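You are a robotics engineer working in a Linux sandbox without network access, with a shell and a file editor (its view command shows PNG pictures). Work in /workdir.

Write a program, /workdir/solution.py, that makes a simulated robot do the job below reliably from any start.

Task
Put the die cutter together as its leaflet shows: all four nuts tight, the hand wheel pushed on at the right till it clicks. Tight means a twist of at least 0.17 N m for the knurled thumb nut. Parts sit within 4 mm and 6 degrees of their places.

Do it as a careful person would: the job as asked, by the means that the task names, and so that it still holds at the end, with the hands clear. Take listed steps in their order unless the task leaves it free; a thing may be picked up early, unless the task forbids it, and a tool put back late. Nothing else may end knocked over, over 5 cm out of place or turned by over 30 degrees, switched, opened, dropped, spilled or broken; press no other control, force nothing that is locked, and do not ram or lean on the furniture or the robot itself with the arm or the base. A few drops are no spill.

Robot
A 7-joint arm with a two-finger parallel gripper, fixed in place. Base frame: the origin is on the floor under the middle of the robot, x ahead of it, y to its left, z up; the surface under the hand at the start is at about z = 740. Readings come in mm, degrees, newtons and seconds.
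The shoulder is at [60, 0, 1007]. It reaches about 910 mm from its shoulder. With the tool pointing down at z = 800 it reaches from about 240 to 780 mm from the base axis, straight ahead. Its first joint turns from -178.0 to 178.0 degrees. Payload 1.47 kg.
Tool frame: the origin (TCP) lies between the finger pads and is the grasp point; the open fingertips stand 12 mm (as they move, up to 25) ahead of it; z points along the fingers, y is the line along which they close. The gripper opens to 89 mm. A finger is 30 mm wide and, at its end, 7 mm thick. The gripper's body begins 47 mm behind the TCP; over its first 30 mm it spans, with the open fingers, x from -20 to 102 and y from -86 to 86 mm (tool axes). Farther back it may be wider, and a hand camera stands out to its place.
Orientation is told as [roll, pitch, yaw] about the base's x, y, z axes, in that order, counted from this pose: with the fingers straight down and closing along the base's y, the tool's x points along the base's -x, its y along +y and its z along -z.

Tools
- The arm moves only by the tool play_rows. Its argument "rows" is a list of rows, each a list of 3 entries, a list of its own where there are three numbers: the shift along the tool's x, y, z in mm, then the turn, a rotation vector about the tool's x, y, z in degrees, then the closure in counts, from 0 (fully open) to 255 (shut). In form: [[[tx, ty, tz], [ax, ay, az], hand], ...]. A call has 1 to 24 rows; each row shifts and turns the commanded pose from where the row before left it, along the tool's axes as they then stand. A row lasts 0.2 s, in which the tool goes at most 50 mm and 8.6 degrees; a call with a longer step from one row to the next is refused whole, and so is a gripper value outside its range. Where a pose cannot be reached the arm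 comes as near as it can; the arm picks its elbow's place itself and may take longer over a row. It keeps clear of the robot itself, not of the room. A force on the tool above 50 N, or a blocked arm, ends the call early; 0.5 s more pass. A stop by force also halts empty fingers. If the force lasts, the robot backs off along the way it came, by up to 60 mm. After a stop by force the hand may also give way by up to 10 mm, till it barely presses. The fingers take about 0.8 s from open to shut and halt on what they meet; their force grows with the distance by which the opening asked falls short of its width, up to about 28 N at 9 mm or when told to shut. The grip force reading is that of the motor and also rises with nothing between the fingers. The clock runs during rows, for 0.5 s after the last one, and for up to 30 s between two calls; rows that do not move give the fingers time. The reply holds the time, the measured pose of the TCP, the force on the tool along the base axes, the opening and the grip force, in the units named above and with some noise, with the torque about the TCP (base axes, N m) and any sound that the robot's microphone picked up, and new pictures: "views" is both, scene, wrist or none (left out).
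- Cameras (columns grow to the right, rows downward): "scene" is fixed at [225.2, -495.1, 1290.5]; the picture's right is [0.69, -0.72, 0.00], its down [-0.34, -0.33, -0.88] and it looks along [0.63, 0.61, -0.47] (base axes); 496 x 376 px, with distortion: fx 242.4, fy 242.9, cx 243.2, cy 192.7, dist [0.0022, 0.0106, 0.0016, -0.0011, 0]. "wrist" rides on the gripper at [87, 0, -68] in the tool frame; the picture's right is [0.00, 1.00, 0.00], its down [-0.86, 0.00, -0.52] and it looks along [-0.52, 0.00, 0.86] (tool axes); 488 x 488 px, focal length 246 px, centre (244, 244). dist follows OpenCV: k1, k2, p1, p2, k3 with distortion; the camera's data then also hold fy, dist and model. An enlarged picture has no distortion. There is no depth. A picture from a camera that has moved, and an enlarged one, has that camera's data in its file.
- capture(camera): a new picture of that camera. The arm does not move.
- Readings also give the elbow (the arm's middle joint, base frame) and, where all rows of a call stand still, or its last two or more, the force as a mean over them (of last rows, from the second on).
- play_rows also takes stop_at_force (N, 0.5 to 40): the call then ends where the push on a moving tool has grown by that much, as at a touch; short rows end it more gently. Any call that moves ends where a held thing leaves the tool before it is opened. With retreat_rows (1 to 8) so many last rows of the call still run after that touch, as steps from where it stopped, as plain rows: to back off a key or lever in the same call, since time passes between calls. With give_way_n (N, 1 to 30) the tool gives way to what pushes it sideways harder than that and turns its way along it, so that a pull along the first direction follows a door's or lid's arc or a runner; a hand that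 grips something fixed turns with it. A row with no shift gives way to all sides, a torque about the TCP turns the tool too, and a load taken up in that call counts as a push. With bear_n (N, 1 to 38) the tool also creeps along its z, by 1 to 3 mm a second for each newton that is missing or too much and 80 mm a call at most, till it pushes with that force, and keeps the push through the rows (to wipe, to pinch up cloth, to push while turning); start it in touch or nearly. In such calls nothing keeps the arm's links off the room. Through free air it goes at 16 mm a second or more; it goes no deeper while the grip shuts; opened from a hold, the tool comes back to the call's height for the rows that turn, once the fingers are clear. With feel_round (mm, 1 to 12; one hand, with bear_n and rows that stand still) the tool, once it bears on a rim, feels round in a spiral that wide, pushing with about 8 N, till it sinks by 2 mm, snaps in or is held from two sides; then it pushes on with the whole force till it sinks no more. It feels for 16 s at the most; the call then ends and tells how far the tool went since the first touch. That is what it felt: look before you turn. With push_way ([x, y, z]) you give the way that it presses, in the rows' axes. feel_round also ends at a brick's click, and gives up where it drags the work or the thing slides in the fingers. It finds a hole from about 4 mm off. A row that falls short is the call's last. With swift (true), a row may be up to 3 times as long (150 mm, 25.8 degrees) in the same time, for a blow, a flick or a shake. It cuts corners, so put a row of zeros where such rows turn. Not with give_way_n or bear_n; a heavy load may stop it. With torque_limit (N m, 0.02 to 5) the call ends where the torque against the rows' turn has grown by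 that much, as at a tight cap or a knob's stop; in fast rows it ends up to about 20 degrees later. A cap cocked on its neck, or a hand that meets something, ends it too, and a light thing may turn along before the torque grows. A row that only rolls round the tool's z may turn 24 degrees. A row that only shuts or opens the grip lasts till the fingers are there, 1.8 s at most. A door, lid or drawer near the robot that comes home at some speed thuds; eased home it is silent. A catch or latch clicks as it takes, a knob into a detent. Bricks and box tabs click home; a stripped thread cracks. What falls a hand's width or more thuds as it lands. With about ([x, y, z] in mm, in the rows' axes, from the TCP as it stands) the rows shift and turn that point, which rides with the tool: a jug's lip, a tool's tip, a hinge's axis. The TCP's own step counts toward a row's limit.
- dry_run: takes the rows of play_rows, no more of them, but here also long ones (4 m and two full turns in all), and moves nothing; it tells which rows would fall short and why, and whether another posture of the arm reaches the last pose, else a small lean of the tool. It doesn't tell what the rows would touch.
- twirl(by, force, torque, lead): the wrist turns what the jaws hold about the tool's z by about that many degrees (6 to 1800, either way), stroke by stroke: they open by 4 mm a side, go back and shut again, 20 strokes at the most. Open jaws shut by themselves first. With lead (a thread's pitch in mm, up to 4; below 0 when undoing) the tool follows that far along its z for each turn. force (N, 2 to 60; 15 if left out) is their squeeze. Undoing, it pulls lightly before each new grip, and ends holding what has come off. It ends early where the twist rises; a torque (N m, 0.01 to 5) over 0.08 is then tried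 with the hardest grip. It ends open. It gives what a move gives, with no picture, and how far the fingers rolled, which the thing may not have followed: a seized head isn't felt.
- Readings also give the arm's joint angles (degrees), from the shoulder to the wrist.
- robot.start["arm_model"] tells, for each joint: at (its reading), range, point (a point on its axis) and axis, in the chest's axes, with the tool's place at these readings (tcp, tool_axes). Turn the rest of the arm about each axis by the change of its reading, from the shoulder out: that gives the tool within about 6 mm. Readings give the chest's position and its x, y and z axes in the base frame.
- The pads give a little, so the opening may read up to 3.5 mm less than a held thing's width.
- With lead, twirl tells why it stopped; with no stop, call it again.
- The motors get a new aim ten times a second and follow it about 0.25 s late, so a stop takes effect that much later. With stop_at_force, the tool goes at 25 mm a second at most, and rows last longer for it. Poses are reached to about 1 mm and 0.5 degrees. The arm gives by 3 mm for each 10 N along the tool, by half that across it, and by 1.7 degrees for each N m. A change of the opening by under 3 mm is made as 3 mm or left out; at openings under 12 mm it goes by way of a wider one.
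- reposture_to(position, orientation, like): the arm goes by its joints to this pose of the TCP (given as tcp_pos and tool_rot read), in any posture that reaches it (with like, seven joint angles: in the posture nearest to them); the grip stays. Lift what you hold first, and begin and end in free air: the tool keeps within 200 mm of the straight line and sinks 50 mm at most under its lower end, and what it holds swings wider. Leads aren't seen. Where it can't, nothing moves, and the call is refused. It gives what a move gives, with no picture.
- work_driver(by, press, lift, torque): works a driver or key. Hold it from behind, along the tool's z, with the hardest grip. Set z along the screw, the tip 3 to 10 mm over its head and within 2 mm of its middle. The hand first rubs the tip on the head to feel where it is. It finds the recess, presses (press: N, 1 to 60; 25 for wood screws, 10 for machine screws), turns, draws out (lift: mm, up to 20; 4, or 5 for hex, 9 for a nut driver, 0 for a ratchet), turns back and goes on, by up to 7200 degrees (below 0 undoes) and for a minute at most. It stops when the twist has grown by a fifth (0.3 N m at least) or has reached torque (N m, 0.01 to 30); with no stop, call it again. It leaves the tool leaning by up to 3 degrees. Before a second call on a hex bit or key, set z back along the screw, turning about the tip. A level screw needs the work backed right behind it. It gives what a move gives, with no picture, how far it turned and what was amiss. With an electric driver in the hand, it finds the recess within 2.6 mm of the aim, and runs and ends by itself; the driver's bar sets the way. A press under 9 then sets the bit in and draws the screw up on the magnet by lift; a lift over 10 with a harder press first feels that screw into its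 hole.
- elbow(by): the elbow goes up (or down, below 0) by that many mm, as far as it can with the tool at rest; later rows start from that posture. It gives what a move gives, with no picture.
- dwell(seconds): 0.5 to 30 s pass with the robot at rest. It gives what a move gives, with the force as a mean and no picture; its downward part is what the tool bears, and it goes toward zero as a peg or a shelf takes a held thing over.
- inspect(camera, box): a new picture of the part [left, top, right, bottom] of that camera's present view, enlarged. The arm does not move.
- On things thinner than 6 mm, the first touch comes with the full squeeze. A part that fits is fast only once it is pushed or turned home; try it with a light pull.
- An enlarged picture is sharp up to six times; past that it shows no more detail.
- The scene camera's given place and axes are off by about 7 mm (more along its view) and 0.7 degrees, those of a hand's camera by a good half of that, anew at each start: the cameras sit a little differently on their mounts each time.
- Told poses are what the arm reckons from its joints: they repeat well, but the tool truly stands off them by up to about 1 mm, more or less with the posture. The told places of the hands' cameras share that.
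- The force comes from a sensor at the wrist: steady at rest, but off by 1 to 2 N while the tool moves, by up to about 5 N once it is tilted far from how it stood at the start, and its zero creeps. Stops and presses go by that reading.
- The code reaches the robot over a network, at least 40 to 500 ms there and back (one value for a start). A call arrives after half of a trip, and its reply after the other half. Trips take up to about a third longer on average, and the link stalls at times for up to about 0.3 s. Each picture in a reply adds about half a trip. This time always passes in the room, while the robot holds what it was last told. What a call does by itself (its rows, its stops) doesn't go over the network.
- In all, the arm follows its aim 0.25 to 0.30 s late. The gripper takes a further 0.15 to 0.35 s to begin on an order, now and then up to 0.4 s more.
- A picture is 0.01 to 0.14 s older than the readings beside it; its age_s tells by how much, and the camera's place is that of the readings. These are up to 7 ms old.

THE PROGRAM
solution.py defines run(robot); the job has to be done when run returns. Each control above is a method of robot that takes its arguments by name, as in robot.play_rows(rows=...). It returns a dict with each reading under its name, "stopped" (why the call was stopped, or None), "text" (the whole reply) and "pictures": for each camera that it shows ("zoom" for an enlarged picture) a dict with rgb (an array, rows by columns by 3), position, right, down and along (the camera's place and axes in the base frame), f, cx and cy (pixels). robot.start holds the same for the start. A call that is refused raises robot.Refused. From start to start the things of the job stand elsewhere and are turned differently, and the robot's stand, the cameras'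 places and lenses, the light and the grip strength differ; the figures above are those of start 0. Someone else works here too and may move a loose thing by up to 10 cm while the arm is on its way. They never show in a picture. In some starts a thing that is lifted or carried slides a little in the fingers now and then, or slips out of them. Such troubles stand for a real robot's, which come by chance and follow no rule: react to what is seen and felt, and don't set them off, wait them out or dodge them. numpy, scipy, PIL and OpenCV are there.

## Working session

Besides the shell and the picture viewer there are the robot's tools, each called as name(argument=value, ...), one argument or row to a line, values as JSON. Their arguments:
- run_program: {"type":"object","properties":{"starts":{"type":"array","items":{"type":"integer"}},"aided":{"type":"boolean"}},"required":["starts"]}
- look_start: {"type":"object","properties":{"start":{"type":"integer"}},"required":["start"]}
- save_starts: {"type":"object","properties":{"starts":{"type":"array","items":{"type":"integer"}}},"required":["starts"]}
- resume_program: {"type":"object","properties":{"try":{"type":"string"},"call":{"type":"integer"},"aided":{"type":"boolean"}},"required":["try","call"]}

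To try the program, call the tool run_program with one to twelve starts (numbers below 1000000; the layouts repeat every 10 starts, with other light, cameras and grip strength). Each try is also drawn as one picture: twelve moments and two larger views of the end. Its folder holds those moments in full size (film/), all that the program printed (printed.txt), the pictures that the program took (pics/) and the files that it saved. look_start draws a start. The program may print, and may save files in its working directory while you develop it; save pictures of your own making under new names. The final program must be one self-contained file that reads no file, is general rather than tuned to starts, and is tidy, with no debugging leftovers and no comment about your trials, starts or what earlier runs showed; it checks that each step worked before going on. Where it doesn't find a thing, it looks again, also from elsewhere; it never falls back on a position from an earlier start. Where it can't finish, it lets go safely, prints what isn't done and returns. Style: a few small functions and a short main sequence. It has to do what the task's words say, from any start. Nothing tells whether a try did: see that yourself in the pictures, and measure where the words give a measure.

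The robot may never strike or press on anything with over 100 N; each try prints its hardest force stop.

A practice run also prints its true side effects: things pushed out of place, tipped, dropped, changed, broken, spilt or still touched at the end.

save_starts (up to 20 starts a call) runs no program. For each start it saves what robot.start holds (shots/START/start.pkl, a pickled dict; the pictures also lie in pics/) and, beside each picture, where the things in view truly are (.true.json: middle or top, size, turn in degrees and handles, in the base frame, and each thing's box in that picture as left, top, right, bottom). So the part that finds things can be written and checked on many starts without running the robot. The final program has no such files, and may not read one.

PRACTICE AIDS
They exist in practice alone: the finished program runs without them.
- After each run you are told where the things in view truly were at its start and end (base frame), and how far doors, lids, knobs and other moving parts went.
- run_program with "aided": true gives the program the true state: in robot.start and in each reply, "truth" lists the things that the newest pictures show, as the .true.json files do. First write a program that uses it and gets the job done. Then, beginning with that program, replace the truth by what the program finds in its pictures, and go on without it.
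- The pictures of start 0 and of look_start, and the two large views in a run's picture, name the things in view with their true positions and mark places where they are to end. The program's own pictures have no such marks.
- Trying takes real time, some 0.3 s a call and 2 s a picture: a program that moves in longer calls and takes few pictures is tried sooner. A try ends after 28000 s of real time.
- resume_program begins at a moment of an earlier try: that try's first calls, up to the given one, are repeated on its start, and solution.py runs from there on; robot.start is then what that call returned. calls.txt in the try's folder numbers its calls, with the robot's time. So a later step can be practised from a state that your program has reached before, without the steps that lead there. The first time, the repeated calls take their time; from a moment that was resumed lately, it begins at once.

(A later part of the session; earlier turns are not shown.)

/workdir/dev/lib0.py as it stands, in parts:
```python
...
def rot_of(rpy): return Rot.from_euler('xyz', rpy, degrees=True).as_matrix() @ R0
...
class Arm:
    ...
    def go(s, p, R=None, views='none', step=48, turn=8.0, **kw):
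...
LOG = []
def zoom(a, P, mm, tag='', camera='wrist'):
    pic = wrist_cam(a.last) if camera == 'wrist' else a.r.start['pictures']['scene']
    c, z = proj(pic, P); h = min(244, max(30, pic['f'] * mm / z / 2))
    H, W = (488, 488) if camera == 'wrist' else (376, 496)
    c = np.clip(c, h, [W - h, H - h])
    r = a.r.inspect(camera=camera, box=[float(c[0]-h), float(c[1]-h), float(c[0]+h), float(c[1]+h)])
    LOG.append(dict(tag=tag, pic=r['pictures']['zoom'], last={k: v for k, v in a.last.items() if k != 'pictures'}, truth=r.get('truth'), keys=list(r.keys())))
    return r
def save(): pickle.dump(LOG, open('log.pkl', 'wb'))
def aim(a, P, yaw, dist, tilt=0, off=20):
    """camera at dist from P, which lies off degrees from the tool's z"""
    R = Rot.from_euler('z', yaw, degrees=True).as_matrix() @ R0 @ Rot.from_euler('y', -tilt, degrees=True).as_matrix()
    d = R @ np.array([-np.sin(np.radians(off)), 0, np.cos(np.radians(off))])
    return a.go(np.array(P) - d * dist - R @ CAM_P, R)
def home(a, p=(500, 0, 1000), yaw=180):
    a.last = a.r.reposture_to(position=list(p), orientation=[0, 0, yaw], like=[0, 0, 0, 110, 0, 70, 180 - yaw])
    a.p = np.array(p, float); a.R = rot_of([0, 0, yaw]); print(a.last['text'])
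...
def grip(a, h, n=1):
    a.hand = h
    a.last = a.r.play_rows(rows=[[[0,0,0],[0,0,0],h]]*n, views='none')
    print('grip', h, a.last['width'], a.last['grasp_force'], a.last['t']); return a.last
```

View /workdir/tmp/m.png

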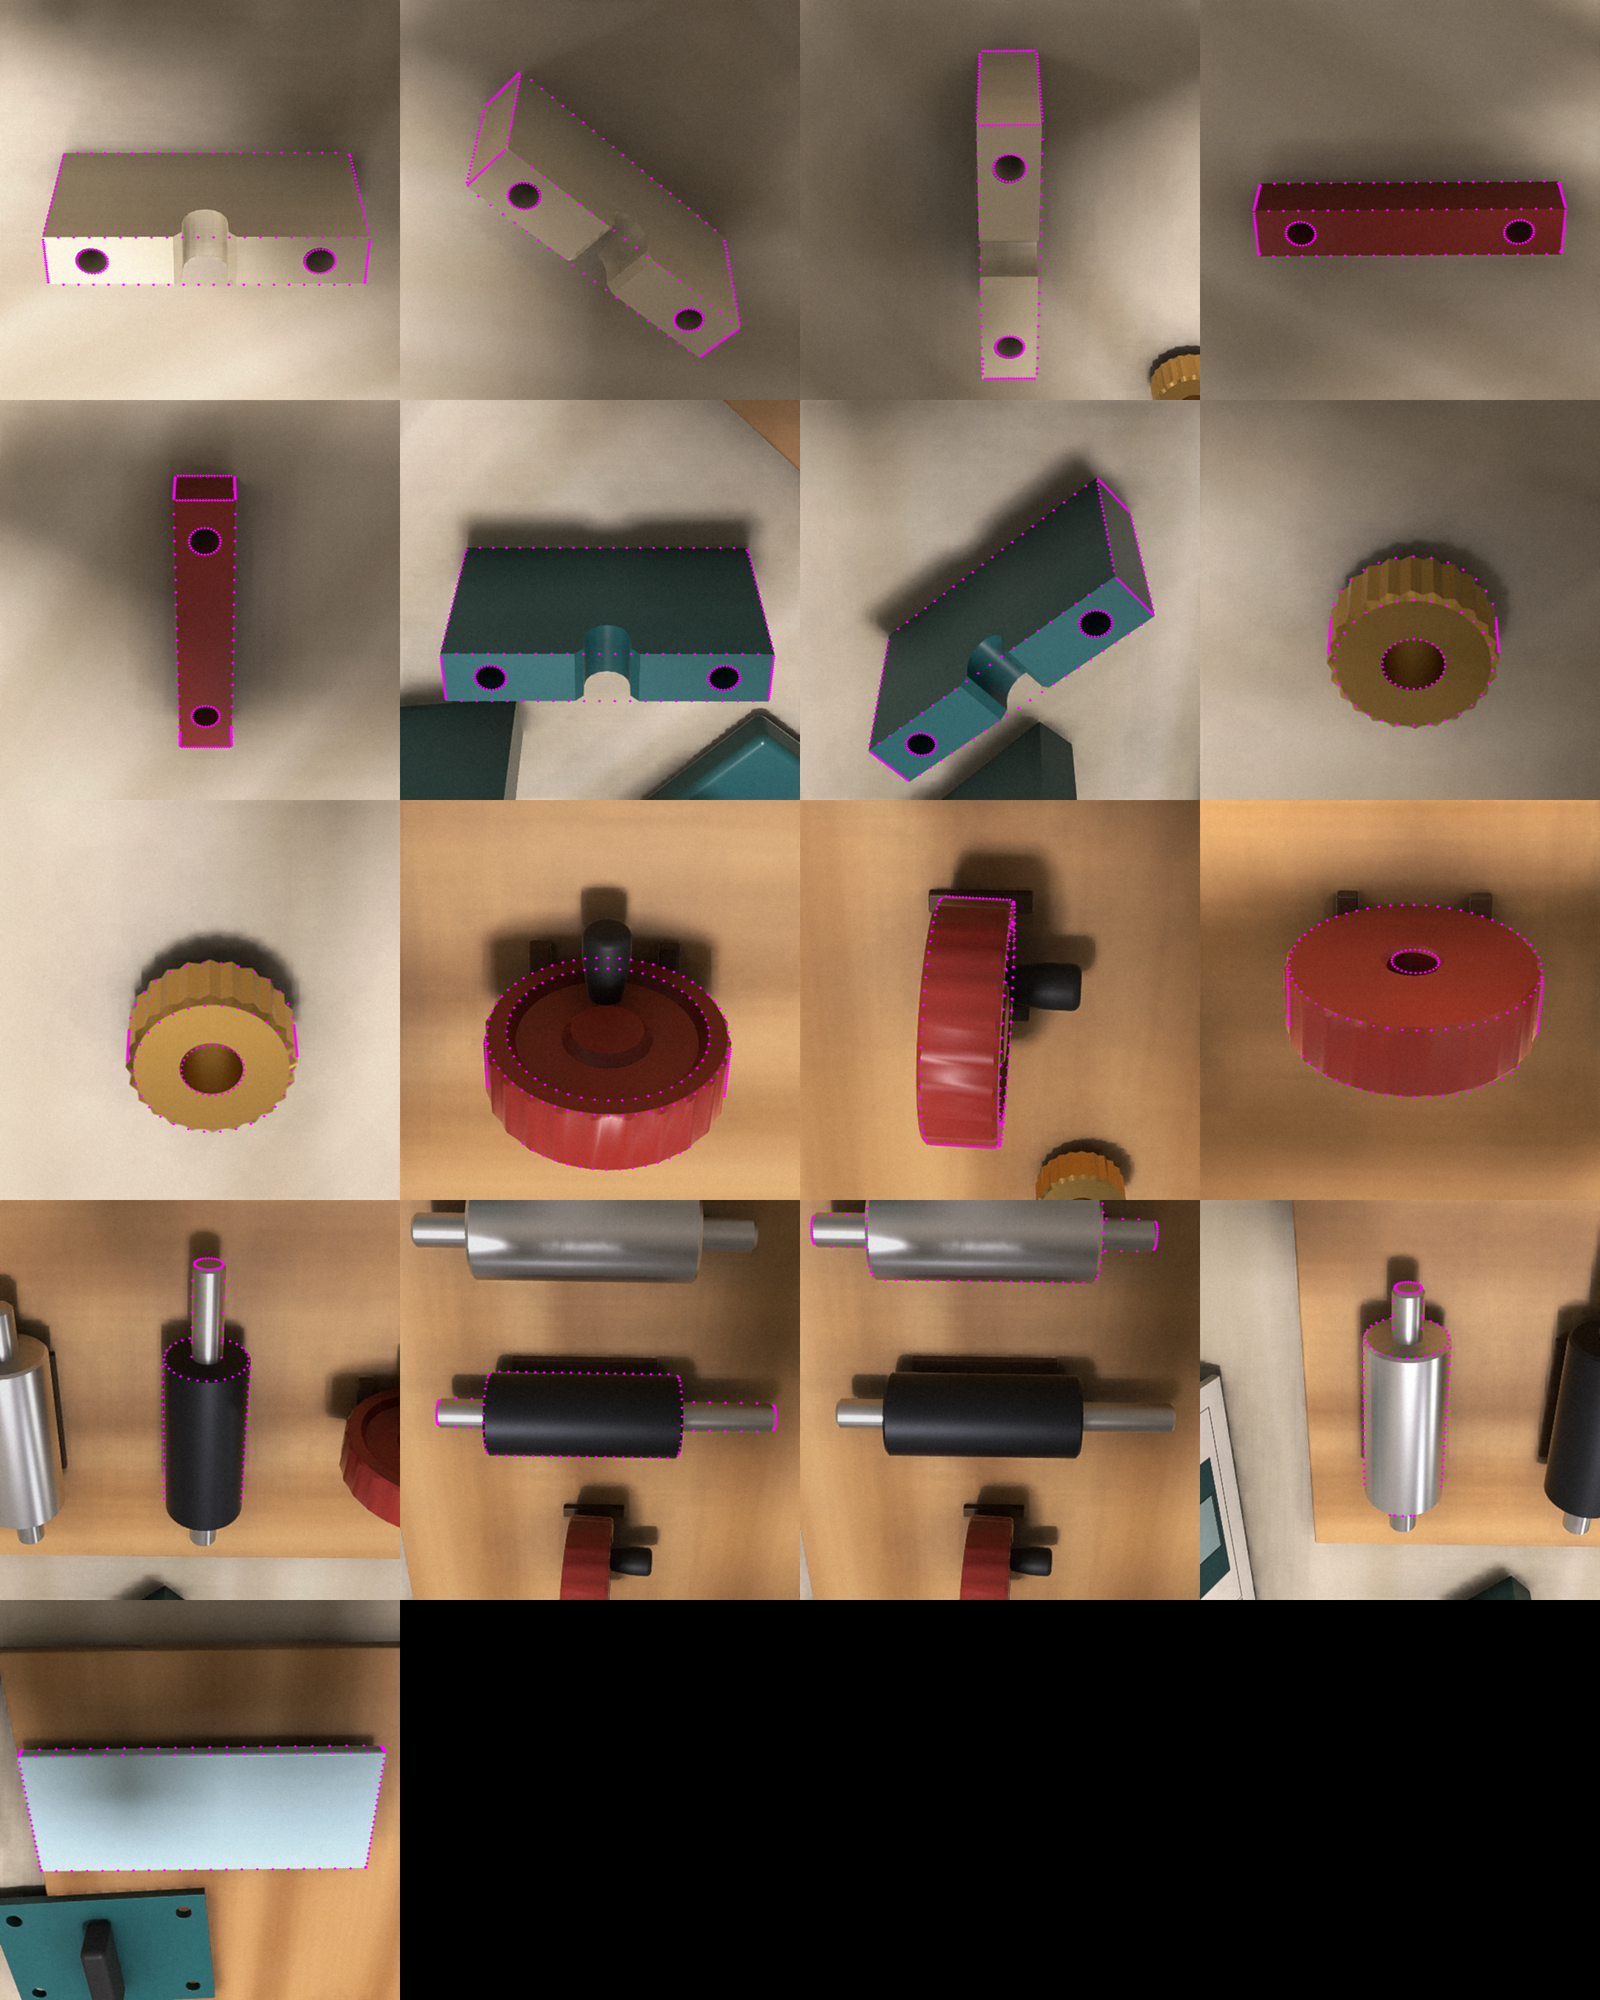

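```bash
cd /workdir; cat dev/lib0.py > solution.py; cat >> solution.py <<'EOF'
def rel(r):
    p = r['pictures']['wrist']; R = rot_of(r['tool_rot'])
    return (R.T @ (p['position'] - r['tcp_pos'])).round(2), (R.T @ p['along']).round(4), r['tcp_pos'], r['tool_rot'], r['t']
def run(robot):
    a = Arm(robot); print('REL', *rel(robot.start))
    print('REL', *rel(robot.play_rows(rows=[[[0,0,0],[0,0,0],0]]*2, views='wrist')))
    home(a)
    for p, yaw in (([565, 30, 920], 180), ([565, 30, 920], 90), ([565, 30, 920], 270), ([400, 350, 880], 200), ([700, -150, 880], 90)):
        r = a.go(p, rot_of([0, 0, yaw]), views='wrist'); print('REL', *rel(r))
        for k in range(3):
            a.last = r = robot.play_rows(rows=[[[0,0,0],[0,0,0],0]], views='wrist'); print('REL', *rel(r))
    for P, yaws in (([735, 298, 761], (90, 140)),):
        for yaw in yaws:
            aim(a, [748, 298, 761], yaw, 240, 0, 40); zoom(a, [748, 298, 761], 150, 'bridge')
    a.go([565, 30, 950], rot_of([0, 0, 180]))
    for dz in (900, 880):
        r = a.go([565, 30, dz]); 
    for d in ([1, 0, 0], [0.5, 0, 0], [-0.5, 0, 0], [0, 0.5, 0], [0, -1, 0], [0, 0, -3], [0, 0, 3]):
        r = a.go(a.p + d)
    for w in (0, 120, 215):
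        grip(a, w); r = robot.capture(camera='wrist'); LOG.append(dict(tag='fingers', pic=r['pictures']['wrist'], last=dict(a.last)))
    print(robot.dry_run(rows=[[[400, 0, 0], [0, 0, 0], 0]]))
    save()
EOF
```

```text
(no output)
```

run_program(
  starts=[0],
)

```text
start 0: the program crashed; ended at 45 s after 23 calls; force stops 0; side effects: none; picture: runs/007_start0/film.png
truly, at the start (base frame, mm): tall bearing block middle [717.0, 44.0, 763.0], turned 137.0 degrees; tall bearing block middle [707.0, -41.0, 763.0], turned -48.0 degrees; short bearing block middle [582.0, 503.0, 758.0], turned 83.0 degrees; short bearing block middle [391.0, 95.0, 758.0], turned -34.0 degrees; bearing cap middle [641.0, 382.0, 754.0], turned 143.0 degrees; bearing cap middle [342.0, 358.0, 746.0], turned -148.0 degrees; cutting plate middle [701.0, 204.0, 759.0], turned -89.0 degrees; top bridge middle [748.0, 298.0, 761.0], turned -175.0 degrees; black drive roller middle [667.0, -180.0, 762.0], turned -1.0 degrees; steel top roller middle [732.0, -174.0, 762.0], turned -1.0 degrees; hand wheel middle [595.0, -182.0, 775.0], turned -73.0 degrees; knurled thumb nut middle [398.0, 3.0, 747.0], turned -134.0 degrees; knurled thumb nut middle [421.0, -127.0, 747.0], turned -94.0 degrees; knurled thumb nut middle [525.0, -202.0, 755.0], turned 89.0 degrees; knurled thumb nut middle [462.0, -156.0, 747.0], turned -12.0 degrees; wide parts board middle [640.0, 278.0, 748.0], turned -89.0 degrees
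truly, at the end (base frame, mm): tall bearing block middle [717.0, 44.0, 763.0], turned 137.0 degrees; tall bearing block middle [707.0, -41.0, 763.0], turned -48.0 degrees; short bearing block middle [582.0, 503.0, 758.0], turned 83.0 degrees; short bearing block middle [391.0, 95.0, 758.0], turned -34.0 degrees; bearing cap middle [641.0, 382.0, 754.0], turned 143.0 degrees; bearing cap middle [342.0, 358.0, 746.0], turned -148.0 degrees; cutting plate middle [701.0, 204.0, 759.0], turned -89.0 degrees; top bridge middle [748.0, 298.0, 761.0], turned -175.0 degrees; black drive roller middle [667.0, -180.0, 762.0], turned -1.0 degrees; steel top roller middle [732.0, -174.0, 762.0], turned -1.0 degrees; hand wheel middle [595.0, -182.0, 775.0], turned -73.0 degrees; knurled thumb nut middle [398.0, 3.0, 747.0], turned -134.0 degrees; knurled thumb nut middle [421.0, -127.0, 747.0], turned -94.0 degrees; knurled thumb nut middle [525.0, -202.0, 755.0], turned 89.0 degrees; knurled thumb nut middle [462.0, -156.0, 747.0], turned -12.0 degrees; wide parts board middle [640.0, 278.0, 748.0], turned -89.0 degrees
REL [ 86.4   -1.05 -67.6 ] [-5.160e-01  2.000e-04  8.567e-01] [564.9, 30.0, 919.4] [0.0, 0.0, -89.9] 23.7
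REL [ 86.4   -1.05 -67.6 ] [-5.165e-01  7.000e-04  8.563e-01] [564.9, 30.2, 919.6] [0.0, 0.0, -89.9] 24.9
REL [ 86.4   -1.05 -67.6 ] [-5.165e-01  7.000e-04  8.563e-01] [564.9, 30.2, 919.6] [0.0, 0.0, -89.9] 26.2
REL [ 86.4   -1.05 -67.5 ] [-5.164e-01  7.000e-04  8.564e-01] [564.9, 30.2, 919.6] [0.0, 0.0, -89.9] 27.4
go [400. 350. 880.] [   0.    0. -160.] -> [399.5, 350.6, 879.9] [0.2, -0.2, -159.8] None [25.7, 10.3, 21.0, 120.2, -4.9, 50.5, 29.4] 30.2
REL [ 85.94   0.3  -67.5 ] [-5.167e-01 -8.000e-04  8.562e-01] [399.5, 350.6, 879.9] [0.2, -0.2, -159.8] 30.2
REL [ 85.91   0.42 -67.5 ] [-0.5161 -0.001   0.8566] [399.7, 350.2, 880.1] [0.1, -0.2, -159.7] 31.5
REL [ 85.91   0.42 -67.6 ] [-0.5162 -0.001   0.8565] [399.7, 350.2, 880.0] [0.1, -0.2, -159.7] 32.7
REL [ 85.94   0.33 -67.6 ] [-0.5162 -0.001   0.8565] [399.7, 350.2, 880.0] [0.1, -0.2, -159.7] 34.0
go [ 700. -150.  880.] [ 0.  0. 90.] -> [699.7, -149.9, 879.9] [0.3, -0.1, 89.7] None [-7.4, 42.8, -9.0, 70.2, 6.6, 67.8, 73.7] 37.8
REL [ 87.08   0.5  -67.75] [-5.185e-01  1.000e-04  8.551e-01] [699.7, -149.9, 879.9] [0.3, -0.1, 89.7] 37.8
REL [ 86.9    0.78 -67.5 ] [-5.180e-01 -6.000e-04  8.554e-01] [699.3, -149.6, 880.3] [0.2, 0.0, 89.9] 39.0
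REL [ 86.9    0.68 -67.6 ] [-5.180e-01 -6.000e-04  8.554e-01] [699.3, -149.6, 880.2] [0.2, 0.0, 89.9] 40.3
REL [ 86.9    0.68 -67.6 ] [-5.180e-01 -6.000e-04  8.554e-01] [699.3, -149.6, 880.2] [0.2, 0.0, 89.9] 41.5
go [748.  230.7 876.9] [ 0.  0. 90.] -> [743.5, 206.7, 876.6] [0.0, 0.0, 89.9] None [17.7, 71.7, -5.2, 18.9, 4.9, 89.4, 106.1] 44.5
Traceback (most recent call last):
  File "solution.py", line 80, in run
    aim(a, [748, 298, 761], yaw, 240, 0, 40); zoom(a, [748, 298, 761], 150, 'bridge')
    ~~~^^^^^^^^^^^^^^^^^^^^^^^^^^^^^^^^^^^^^
  File "solution.py", line 57, in aim
    return a.go(np.array(P) - d * dist - R @ CAM_P, R)
           ~~~~^^^^^^^^^^^^^^^^^^^^^^^^^^^^^^^^^^^^^^^
  File "solution.py", line 33, in go
    if not s.last['stopped'] and np.linalg.norm(p - s.last['tcp_pos']) > 8: raise RuntimeError('short')
                                                                            ^^^^^^^^^^^^^^^^^^^^^^^^^^^
RuntimeError: short
```

```bash
cd /workdir; grep -E "^(REL|go|\{)" runs/007_start0/printed.txt | cut -c1-700
```

```text
REL [ 87.69  -0.46 -67.25] [-0.5177  0.0017  0.8556] [448.8, 114.7, 1034.2] [-0.1, -0.1, 0.3] 0.0
REL [ 87.69  -0.36 -67.35] [-0.5177  0.0015  0.8556] [448.9, 114.5, 1034.1] [-0.1, -0.1, 0.3] 1.1
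go [565.  30. 920.] [  0.   0. 180.] -> [566.1, 30.2, 919.5] [0.1, -0.1, -179.8] None [5.0, 9.8, -1.6, 113.0, 0.2, 57.4, 3.1] 6.8
REL [ 85.58   0.22 -67.65] [-5.174e-01 -4.000e-04  8.557e-01] [566.1, 30.2, 919.5] [0.1, -0.1, -179.8] 6.8
REL [ 85.8    0.32 -67.5 ] [-0.5174 -0.0014  0.8558] [565.2, 29.7, 919.5] [0.1, 0.0, -179.8] 8.1
REL [ 85.8    0.32 -67.5 ] [-0.5175 -0.0014  0.8557] [565.2, 29.7, 919.4] [0.1, 0.0, -179.8] 9.3
REL [ 85.8    0.32 -67.5 ] [-0.5175 -0.0014  0.8557] [565.2, 29.7, 919.4] [0.1, 0.0, -179.8] 10.6
go [565.  30. 920.] [ 0.  0. 90.] -> [564.7, 30.0, 919.6] [-0.1, -0.1, 90.0] None [11.1, 9.5, -8.1, 113.6, 1.7, 56.9, 92.1] 14.1
REL [ 86.98   0.78 -67.55] [-5.178e-01 -1.000e-04  8.555e-01] [564.7, 30.0, 919.6] [-0.1, -0.1, 90.0] 14.1
REL [ 86.88   0.78 -67.65] [-5.176e-01 -4.000e-04  8.557e-01] [564.7, 29.7, 919.5] [-0.1, -0.1, 90.0] 15.3
REL [ 86.88   0.78 -67.65] [-5.176e-01 -4.000e-04  8.557e-01] [564.7, 29.7, 919.5] [-0.1, -0.1, 90.0] 16.6
REL [ 86.98   0.78 -67.65] [-5.176e-01 -4.000e-04  8.557e-01] [564.7, 29.8, 919.5] [-0.1, -0.1, 90.0] 17.8
go [565.  30. 920.] [  0.   0. -90.] -> [564.9, 30.0, 919.4] [0.0, 0.0, -89.9] None [-1.9, 9.6, 5.5, 113.4, -1.1, 57.1, -85.9] 23.7
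REL [ 86.4   -1.05 -67.6 ] [-5.160e-01  2.000e-04  8.567e-01] [564.9, 30.0, 919.4] [0.0, 0.0, -89.9] 23.7
REL [ 86.4   -1.05 -67.6 ] [-5.165e-01  7.000e-04  8.563e-01] [564.9, 30.2, 919.6] [0.0, 0.0, -89.9] 24.9
REL [ 86.4   -1.05 -67.6 ] [-5.165e-01  7.000e-04  8.563e-01] [564.9, 30.2, 919.6] [0.0, 0.0, -89.9] 26.2
REL [ 86.4   -1.05 -67.5 ] [-5.164e-01  7.000e-04  8.564e-01] [564.9, 30.2, 919.6] [0.0, 0.0, -89.9] 27.4
go [400. 350. 880.] [   0.    0. -160.] -> [399.5, 350.6, 879.9] [0.2, -0.2, -159.8] None [25.7, 10.3, 21.0, 120.2, -4.9, 50.5, 29.4] 30.2
REL [ 85.94   0.3  -67.5 ] [-5.167e-01 -8.000e-04  8.562e-01] [399.5, 350.6, 879.9] [0.2, -0.2, -159.8] 30.2
REL [ 85.91   0.42 -67.5 ] [-0.5161 -0.001   0.8566] [399.7, 350.2, 880.1] [0.1, -0.2, -159.7] 31.5
REL [ 85.91   0.42 -67.6 ] [-0.5162 -0.001   0.8565] [399.7, 350.2, 880.0] [0.1, -0.2, -159.7] 32.7
REL [ 85.94   0.33 -67.6 ] [-0.5162 -0.001   0.8565] [399.7, 350.2, 880.0] [0.1, -0.2, -159.7] 34.0
go [ 700. -150.  880.] [ 0.  0. 90.] -> [699.7, -149.9, 879.9] [0.3, -0.1, 89.7] None [-7.4, 42.8, -9.0, 70.2, 6.6, 67.8, 73.7] 37.8
REL [ 87.08   0.5  -67.75] [-5.185e-01  1.000e-04  8.551e-01] [699.7, -149.9, 879.9] [0.3, -0.1, 89.7] 37.8
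REL [ 86.9    0.78 -67.5 ] [-5.180e-01 -6.000e-04  8.554e-01] [699.3, -149.6, 880.3] [0.2, 0.0, 89.9] 39.0
REL [ 86.9    0.68 -67.6 ] [-5.180e-01 -6.000e-04  8.554e-01] [699.3, -149.6, 880.2] [0.2, 0.0, 89.9] 40.3
REL [ 86.9    0.68 -67.6 ] [-5.180e-01 -6.000e-04  8.554e-01] [699.3, -149.6, 880.2] [0.2, 0.0, 89.9] 41.5
go [748.  230.7 876.9] [ 0.  0. 90.] -> [743.5, 206.7, 876.6] [0.0, 0.0, 89.9] None [17.7, 71.7, -5.2, 18.9, 4.9, 89.4, 106.1] 44.5
```

```bash
cd /workdir; cat dev/lib0.py > solution.py; cat >> solution.py <<'EOF'
def run(robot):
    a = Arm(robot)
    home(a, (420, -200, 1000), 60)
    pics = []
    for r, azs, side in ((380, np.arange(-50, 61, 22), 90), (640, np.arange(63, -36, -14), 270)):
        for az in azs:
            p = [60 + r * np.cos(np.radians(az)), r * np.sin(np.radians(az)), 950]
            rep = a.go(p, rot_of([0, 0, az + side]), views='wrist'); pic = rep['pictures']['wrist']; pics.append(pic)
            LOG.append(dict(tag='survey', pic=pic, truth=rep.get('truth'), last={k: v for k, v in rep.items() if k != 'pictures'}))
    ref = np.median(np.vstack([p['rgb'][:280:4, ::4].reshape(-1, 3) for p in pics]), 0)
    X, Y = np.meshgrid(np.arange(300, 800, 4.), np.arange(-300, 400, 4.), indexing='ij')
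    G = np.stack([X, Y, 0 * X + 770], -1); S = 0 * X; N = 0 * X
    for p in pics:
        d = G - p['position']; z = d @ p['along']
        u = (p['cx'] + p['f'] * (d @ p['right']) / z).astype(np.float32); v = (p['cy'] + p['f'] * (d @ p['down']) / z).astype(np.float32)
        c = cv2.remap((p['rgb'] / ref).astype(np.float32), u, v, cv2.INTER_LINEAR) + .05
        ok = (z > 0) & (u > 0) & (u < 487) & (v > 0) & (v < 280)
        S += ok * (c[..., 1] / c[..., 0] > 1.25); N += ok
    sc = cv2.GaussianBlur(S / np.maximum(N, 1), (0, 0), 11); i = np.unravel_index(sc.argmax(), sc.shape)
    B = np.array([X[i], Y[i], 800]); print('BASE', B)
    for yaw, tilt in ((270, 0), (270, 25), (180, 0), (180, -20), (90, 0), (90, 25)):
        aim(a, B, yaw, 250, tilt); a.last = robot.play_rows(rows=[[[0,0,0],[0,0,0],0]], views='none'); zoom(a, B, 230, 'base')
    a.go([B[0] - 20, B[1], 1000], rot_of([0, -20, 40]), views='wrist')
    LOG.append(dict(tag='leaflet', pic=a.last['pictures']['wrist'], last={k: v for k, v in a.last.items() if k != 'pictures'}))
    save()
EOF
```

```text
(no output)
```

run_program(
  starts=[0,1,2,3,4,5,6,7,8,9,17,11],
  aided=true,
)

```text
start 0: the program ran to its end; ended at 66 s after 34 calls; force stops 0; side effects: none; picture: runs/008_start0/film.png
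truly, at the start (base frame, mm): tall bearing block middle [717.0, 44.0, 763.0], turned 137.0 degrees; tall bearing block middle [707.0, -41.0, 763.0], turned -48.0 degrees; short bearing block middle [582.0, 503.0, 758.0], turned 83.0 degrees; short bearing block middle [391.0, 95.0, 758.0], turned -34.0 degrees; bearing cap middle [641.0, 382.0, 754.0], turned 143.0 degrees; bearing cap middle [342.0, 358.0, 746.0], turned -148.0 degrees; cutting plate middle [701.0, 204.0, 759.0], turned -89.0 degrees; top bridge middle [748.0, 298.0, 761.0], turned -175.0 degrees; black drive roller middle [667.0, -180.0, 762.0], turned -1.0 degrees; steel top roller middle [732.0, -174.0, 762.0], turned -1.0 degrees; hand wheel middle [595.0, -182.0, 775.0], turned -73.0 degrees; knurled thumb nut middle [398.0, 3.0, 747.0], turned -134.0 degrees; knurled thumb nut middle [421.0, -127.0, 747.0], turned -94.0 degrees; knurled thumb nut middle [525.0, -202.0, 755.0], turned 89.0 degrees; knurled thumb nut middle [462.0, -156.0, 747.0], turned -12.0 degrees; wide parts board middle [640.0, 278.0, 748.0], turned -89.0 degrees
truly, at the end (base frame, mm): tall bearing block middle [717.0, 44.0, 763.0], turned 137.0 degrees; tall bearing block middle [707.0, -41.0, 763.0], turned -48.0 degrees; short bearing block middle [582.0, 503.0, 758.0], turned 83.0 degrees; short bearing block middle [391.0, 95.0, 758.0], turned -34.0 degrees; bearing cap middle [641.0, 382.0, 754.0], turned 143.0 degrees; bearing cap middle [342.0, 358.0, 746.0], turned -148.0 degrees; cutting plate middle [701.0, 204.0, 759.0], turned -89.0 degrees; top bridge middle [748.0, 298.0, 761.0], turned -175.0 degrees; black drive roller middle [667.0, -180.0, 762.0], turned -1.0 degrees; steel top roller middle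 [732.0, -174.0, 762.0], turned -1.0 degrees; hand wheel middle [595.0, -182.0, 775.0], turned -73.0 degrees; knurled thumb nut middle [398.0, 3.0, 747.0], turned -134.0 degrees; knurled thumb nut middle [421.0, -127.0, 747.0], turned -94.0 degrees; knurled thumb nut middle [525.0, -202.0, 755.0], turned 89.0 degrees; knurled thumb nut middle [462.0, -156.0, 747.0], turned -12.0 degrees; narrow parts board middle [632.0, -182.0, 745.0], turned -91.0 degrees
104.7 950. ] [  0.   0. 106.] -> [425.6, 105.5, 950.4] [0.2, 0.0, 105.9] None [17.6, -15.8, -1.4, 136.1, -0.5, 60.0, 90.6] 13.1
go [359.4 234.  950. ] [  0.   0. 128.] -> [358.5, 234.6, 950.2] [-0.1, 0.3, 127.8] None [28.0, -16.4, 9.6, 136.5, 2.8, 59.7, 88.0] 14.9
go [250.  329.1 950. ] [  0.   0. 150.] -> [249.2, 329.5, 949.9] [-0.3, -0.1, 149.9] None [41.6, -17.1, 17.3, 136.6, 5.9, 59.6, 85.3] 16.9
go [350.6 570.2 950. ] [  0.   0. -27.] -> [350.8, 570.8, 949.8] [-0.2, 0.0, -26.8] None [44.8, 39.0, 28.8, 68.9, -18.1, 76.7, -80.9] 22.6
go [479.9 483.  950. ] [  0.   0. -41.] -> [479.6, 484.1, 949.9] [0.0, 0.0, -40.9] None [34.5, 37.6, 22.5, 69.5, -13.9, 75.5, -82.8] 24.4
go [584.3 367.1 950. ] [  0.   0. -55.] -> [584.4, 368.5, 950.2] [0.1, 0.1, -54.8] None [23.2, 36.9, 18.3, 69.6, -11.2, 75.1, -84.3] 26.3
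go [657.5 229.4 950. ] [  0.   0. -69.] -> [657.9, 230.2, 950.5] [-0.1, 0.2, -69.0] None [12.0, 36.5, 13.8, 69.5, -8.3, 75.0, -85.7] 28.1
go [695.2  78.  950. ] [  0.   0. -83.] -> [695.9, 80.2, 950.2] [0.0, -0.2, -83.0] None [1.2, 36.2, 9.3, 69.5, -5.8, 74.7, -86.8] 30.8
go [695.2 -78.  950. ] [  0.   0. -97.] -> [695.8, -74.9, 950.1] [0.0, -0.1, -97.0] None [-9.8, 35.8, 4.8, 69.9, -3.0, 74.5, -88.2] 32.6
go [ 657.5 -229.4  950. ] [   0.    0. -111.] -> [659.2, -226.6, 949.3] [0.1, -0.1, -110.8] None [-20.9, 35.7, 0.3, 70.0, -0.2, 74.2, -89.8] 35.3
go [ 584.3 -367.1  950. ] [   0.    0. -125.] -> [585.5, -365.1, 949.8] [0.1, -0.1, -124.9] None [-31.8, 35.5, -4.4, 70.3, 2.5, 74.2, -91.2] 37.9
BASE [568.  32. 800.]
go [568.   30.5 966.9] [  0.   0. -90.] -> [568.9, 30.1, 967.2] [0.2, 0.0, -89.9] None [-8.4, 7.7, 12.5, 107.9, -1.9, 64.4, -85.3] 41.7
go [568.  101.2 951.9] [  0. -25. -90.] -> [569.4, 102.3, 953.6] [0.2, -25.0, -90.2] None [7.2, 17.1, 16.1, 99.1, -28.4, 76.7, -57.1] 46.0
go [566.5  32.  966.9] [  0.   0. 180.] -> [567.3, 32.8, 967.3] [-0.1, 0.0, -179.8] None [-1.7, 7.4, 5.6, 108.0, -0.7, 64.6, 4.0] 50.8
go [509.5  32.  956.3] [  0.  20. 180.] -> [509.2, 33.1, 956.4] [0.0, 20.0, -179.8] None [-1.3, -15.5, 5.8, 141.8, 0.0, 33.6, 4.4] 53.9
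go [568.   33.5 966.9] [ 0.  0. 90.] -> [568.3, 33.8, 967.2] [-0.1, 0.1, 89.8] None [-5.5, 7.6, 9.9, 107.9, -1.5, 64.5, 95.1] 58.7
go [568.  -37.2 951.9] [  0. -25.  90.] -> [568.3, -36.3, 952.9] [-0.4, -25.0, 90.5] None [-18.8, 12.4, 5.0, 105.8, 24.8, 69.9, 65.4] 62.0
go [ 548.   32. 1000.] [  0. -20.  40.] -> [547.9, 33.4, 1000.4] [-0.2, -19.9, 40.1] None [-11.2, -8.1, 10.1, 125.2, 18.9, 48.9, 128.1] 65.8

start 1: the program ran to its end; ended at 61 s after 34 calls; force stops 0; side effects: none; picture: runs/008_start1/film.png
truly, at the start (base frame, mm): tall bearing block middle [405.0, -161.0, 763.0], turned -78.0 degrees; tall bearing block middle [371.0, 166.0, 763.0], turned 120.0 degrees; short bearing block middle [775.0, -53.0, 758.0], turned -158.0 degrees; short bearing block middle [571.0, 298.0, 766.0], turned 37.0 degrees; bearing cap middle [766.0, 39.0, 746.0], turned 144.0 degrees; bearing cap middle [669.0, 397.0, 752.0], turned 30.0 degrees; cutting plate middle [735.0, 170.0, 759.0], turned -90.0 degrees; top bridge middle [828.0, 307.0, 760.0], turned -21.0 degrees; black drive roller middle [720.0, -219.0, 762.0], turned -6.0 degrees; steel top roller middle [785.0, -219.0, 762.0], turned -6.0 degrees; hand wheel middle [648.0, -214.0, 775.0], turned -79.0 degrees; knurled thumb nut middle [492.0, -33.0, 747.0], turned 43.0 degrees; knurled thumb nut middle [442.0, -232.0, 747.0], turned 128.0 degrees; knurled thumb nut middle [454.0, -310.0, 747.0], turned -55.0 degrees; knurled thumb nut middle [552.0, -286.0, 755.0], turned 152.0 degrees
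truly, at the end (base frame, mm): tall bearing block middle [405.0, -161.0, 763.0], turned -78.0 degrees; tall bearing block middle [371.0, 166.0, 763.0], turned 120.0 degrees; short bearing block middle [775.0, -53.0, 758.0], turned -158.0 degrees; short bearing block middle [571.0, 298.0, 766.0], turned 37.0 degrees; bearing cap middle [766.0, 39.0, 746.0], turned 144.0 degrees; bearing cap middle [669.0, 397.0, 752.0], turned 30.0 degrees; cutting plate middle [735.0, 170.0, 759.0], turned -90.0 degrees; top bridge middle [828.0, 307.0, 760.0], turned -21.0 degrees; black drive roller middle [720.0, -219.0, 762.0], turned -6.0 degrees; steel top roller middle [785.0, -219.0, 762.0], turned -6.0 degrees; hand wheel middle [648.0, -214.0, 775.0], turned -79.0 degrees; knurled thumb nut middle [492.0, -33.0, 747.0], turned 43.0 degrees; knurled thumb nut middle [442.0, -232.0, 747.0], turned 128.0 degrees; knurled thumb nut middle [454.0, -310.0, 747.0], turned -55.0 degrees; knurled thumb nut middle [552.0, -286.0, 755.0], turned 152.0 degrees; narrow parts board middle [686.0, -218.0, 745.0], turned -96.0 degrees
5.3 104.7 950. ] [  0.   0. 106.] -> [424.8, 105.4, 950.2] [0.0, 0.1, 105.7] None [16.9, -16.1, -0.7, 136.4, -0.4, 59.7, 90.7] 12.4
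go [359.4 234.  950. ] [  0.   0. 128.] -> [359.0, 234.8, 950.2] [-0.2, 0.0, 127.9] None [30.3, -16.3, 7.4, 136.6, 2.4, 59.5, 88.2] 14.1
go [250.  329.1 950. ] [  0.   0. 150.] -> [251.1, 328.9, 950.3] [0.1, 0.0, 149.8] None [40.6, -16.7, 18.0, 136.1, 5.9, 60.1, 85.1] 16.6
go [350.6 570.2 950. ] [  0.   0. -27.] -> [350.6, 570.1, 950.8] [-0.1, 0.0, -26.9] None [45.7, 38.3, 26.9, 69.4, -16.8, 76.1, -81.5] 22.9
go [479.9 483.  950. ] [  0.   0. -41.] -> [480.0, 483.4, 949.3] [0.0, 0.0, -40.6] None [34.3, 37.6, 22.8, 69.6, -14.1, 75.4, -83.1] 24.6
go [584.3 367.1 950. ] [  0.   0. -55.] -> [583.6, 368.5, 950.9] [0.0, 0.0, -54.9] None [23.2, 36.8, 18.4, 69.7, -11.3, 75.2, -84.1] 26.3
go [657.5 229.4 950. ] [  0.   0. -69.] -> [658.0, 230.3, 950.3] [0.1, 0.2, -68.8] None [11.8, 36.4, 14.1, 69.7, -8.4, 74.8, -85.8] 28.0
go [695.2  78.  950. ] [  0.   0. -83.] -> [695.5, 79.5, 950.2] [0.1, 0.0, -82.8] None [0.9, 35.9, 9.5, 70.0, -5.8, 74.4, -87.0] 29.8
go [695.2 -78.  950. ] [  0.   0. -97.] -> [696.1, -75.7, 950.5] [0.2, 0.0, -96.8] None [-10.1, 35.7, 5.0, 70.0, -3.0, 74.3, -88.5] 31.5
go [ 657.5 -229.4  950. ] [   0.    0. -111.] -> [659.2, -227.3, 950.1] [0.1, 0.1, -110.9] None [-21.1, 35.7, 0.4, 69.8, -0.2, 74.4, -89.8] 33.9
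go [ 584.3 -367.1  950. ] [   0.    0. -125.] -> [586.0, -363.9, 950.5] [0.1, 0.2, -124.9] None [-32.0, 35.5, -4.1, 70.3, 2.7, 74.2, -91.2] 35.6
BASE [612. -20. 800.]
go [612.  -21.5 966.9] [  0.   0. -90.] -> [612.7, -21.9, 966.7] [0.1, 0.0, -90.0] None [-11.1, 16.2, 10.1, 96.7, -3.1, 67.3, -90.2] 39.1
go [612.   49.2 951.9] [  0. -25. -90.] -> [612.6, 50.1, 952.5] [0.2, -25.0, -89.8] None [6.2, 21.5, 10.3, 93.3, -28.9, 74.8, -64.3] 42.9
go [610.5 -20.  966.9] [  0.   0. 180.] -> [611.3, -19.6, 967.4] [0.2, 0.2, -179.9] None [-2.1, 15.6, 0.2, 97.2, -0.3, 67.0, -2.0] 47.4
go [553.5 -20.  956.3] [  0.  20. 180.] -> [554.1, -19.9, 956.6] [0.1, 20.1, -179.9] None [-2.5, -6.9, 0.0, 133.5, 1.4, 33.3, -3.6] 50.1
go [612.  -18.5 966.9] [ 0.  0. 90.] -> [612.9, -16.9, 966.5] [0.1, 0.0, 90.0] None [-0.2, 16.1, -1.8, 96.6, 0.5, 67.5, 87.9] 54.6
go [612.  -89.2 951.9] [  0. -25.  90.] -> [613.1, -88.9, 952.2] [-0.3, -25.1, 90.3] None [-16.9, 23.7, -2.0, 89.6, 25.3, 76.5, 62.8] 57.7
go [ 592.  -20. 1000.] [  0. -20.  40.] -> [592.2, -18.8, 1000.0] [-0.1, -20.2, 40.1] None [-4.0, 1.0, -3.0, 115.2, 19.0, 51.2, 122.5] 61.2

start 2: the program ran to its end; ended at 51 s after 34 calls; force stops 0; side effects: none; picture: runs/008_start2/film.png
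truly, at the start (base frame, mm): tall bearing block middle [487.0, -2.0, 763.0], turned 15.0 degrees; tall bearing block middle [650.0, -9.0, 753.0], turned -84.0 degrees; short bearing block middle [613.0, 529.0, 758.0], turned -94.0 degrees; short bearing block middle [630.0, 185.0, 751.0], turned -90.0 degrees; bearing cap middle [739.0, 94.0, 746.0], turned -170.0 degrees; bearing cap middle [464.0, 119.0, 746.0], turned -48.0 degrees; cutting plate middle [729.0, 270.0, 759.0], turned -90.0 degrees; top bridge middle [780.0, 379.0, 761.0], turned -147.0 degrees; black drive roller middle [709.0, -123.0, 762.0], turned 0.0 degrees; steel top roller middle [774.0, -115.0, 762.0], turned 0.0 degrees; hand wheel middle [637.0, -125.0, 775.0], turned -72.0 degrees; knurled thumb nut middle [545.0, -21.0, 747.0], turned 147.0 degrees; knurled thumb nut middle [483.0, -137.0, 747.0], turned 165.0 degrees; knurled thumb nut middle [447.0, -200.0, 747.0], turned -172.0 degrees; knurled thumb nut middle [529.0, -250.0, 747.0], turned -1.0 degrees; snap button middle [568.0, -370.0, 752.0], turned 90.0 degrees
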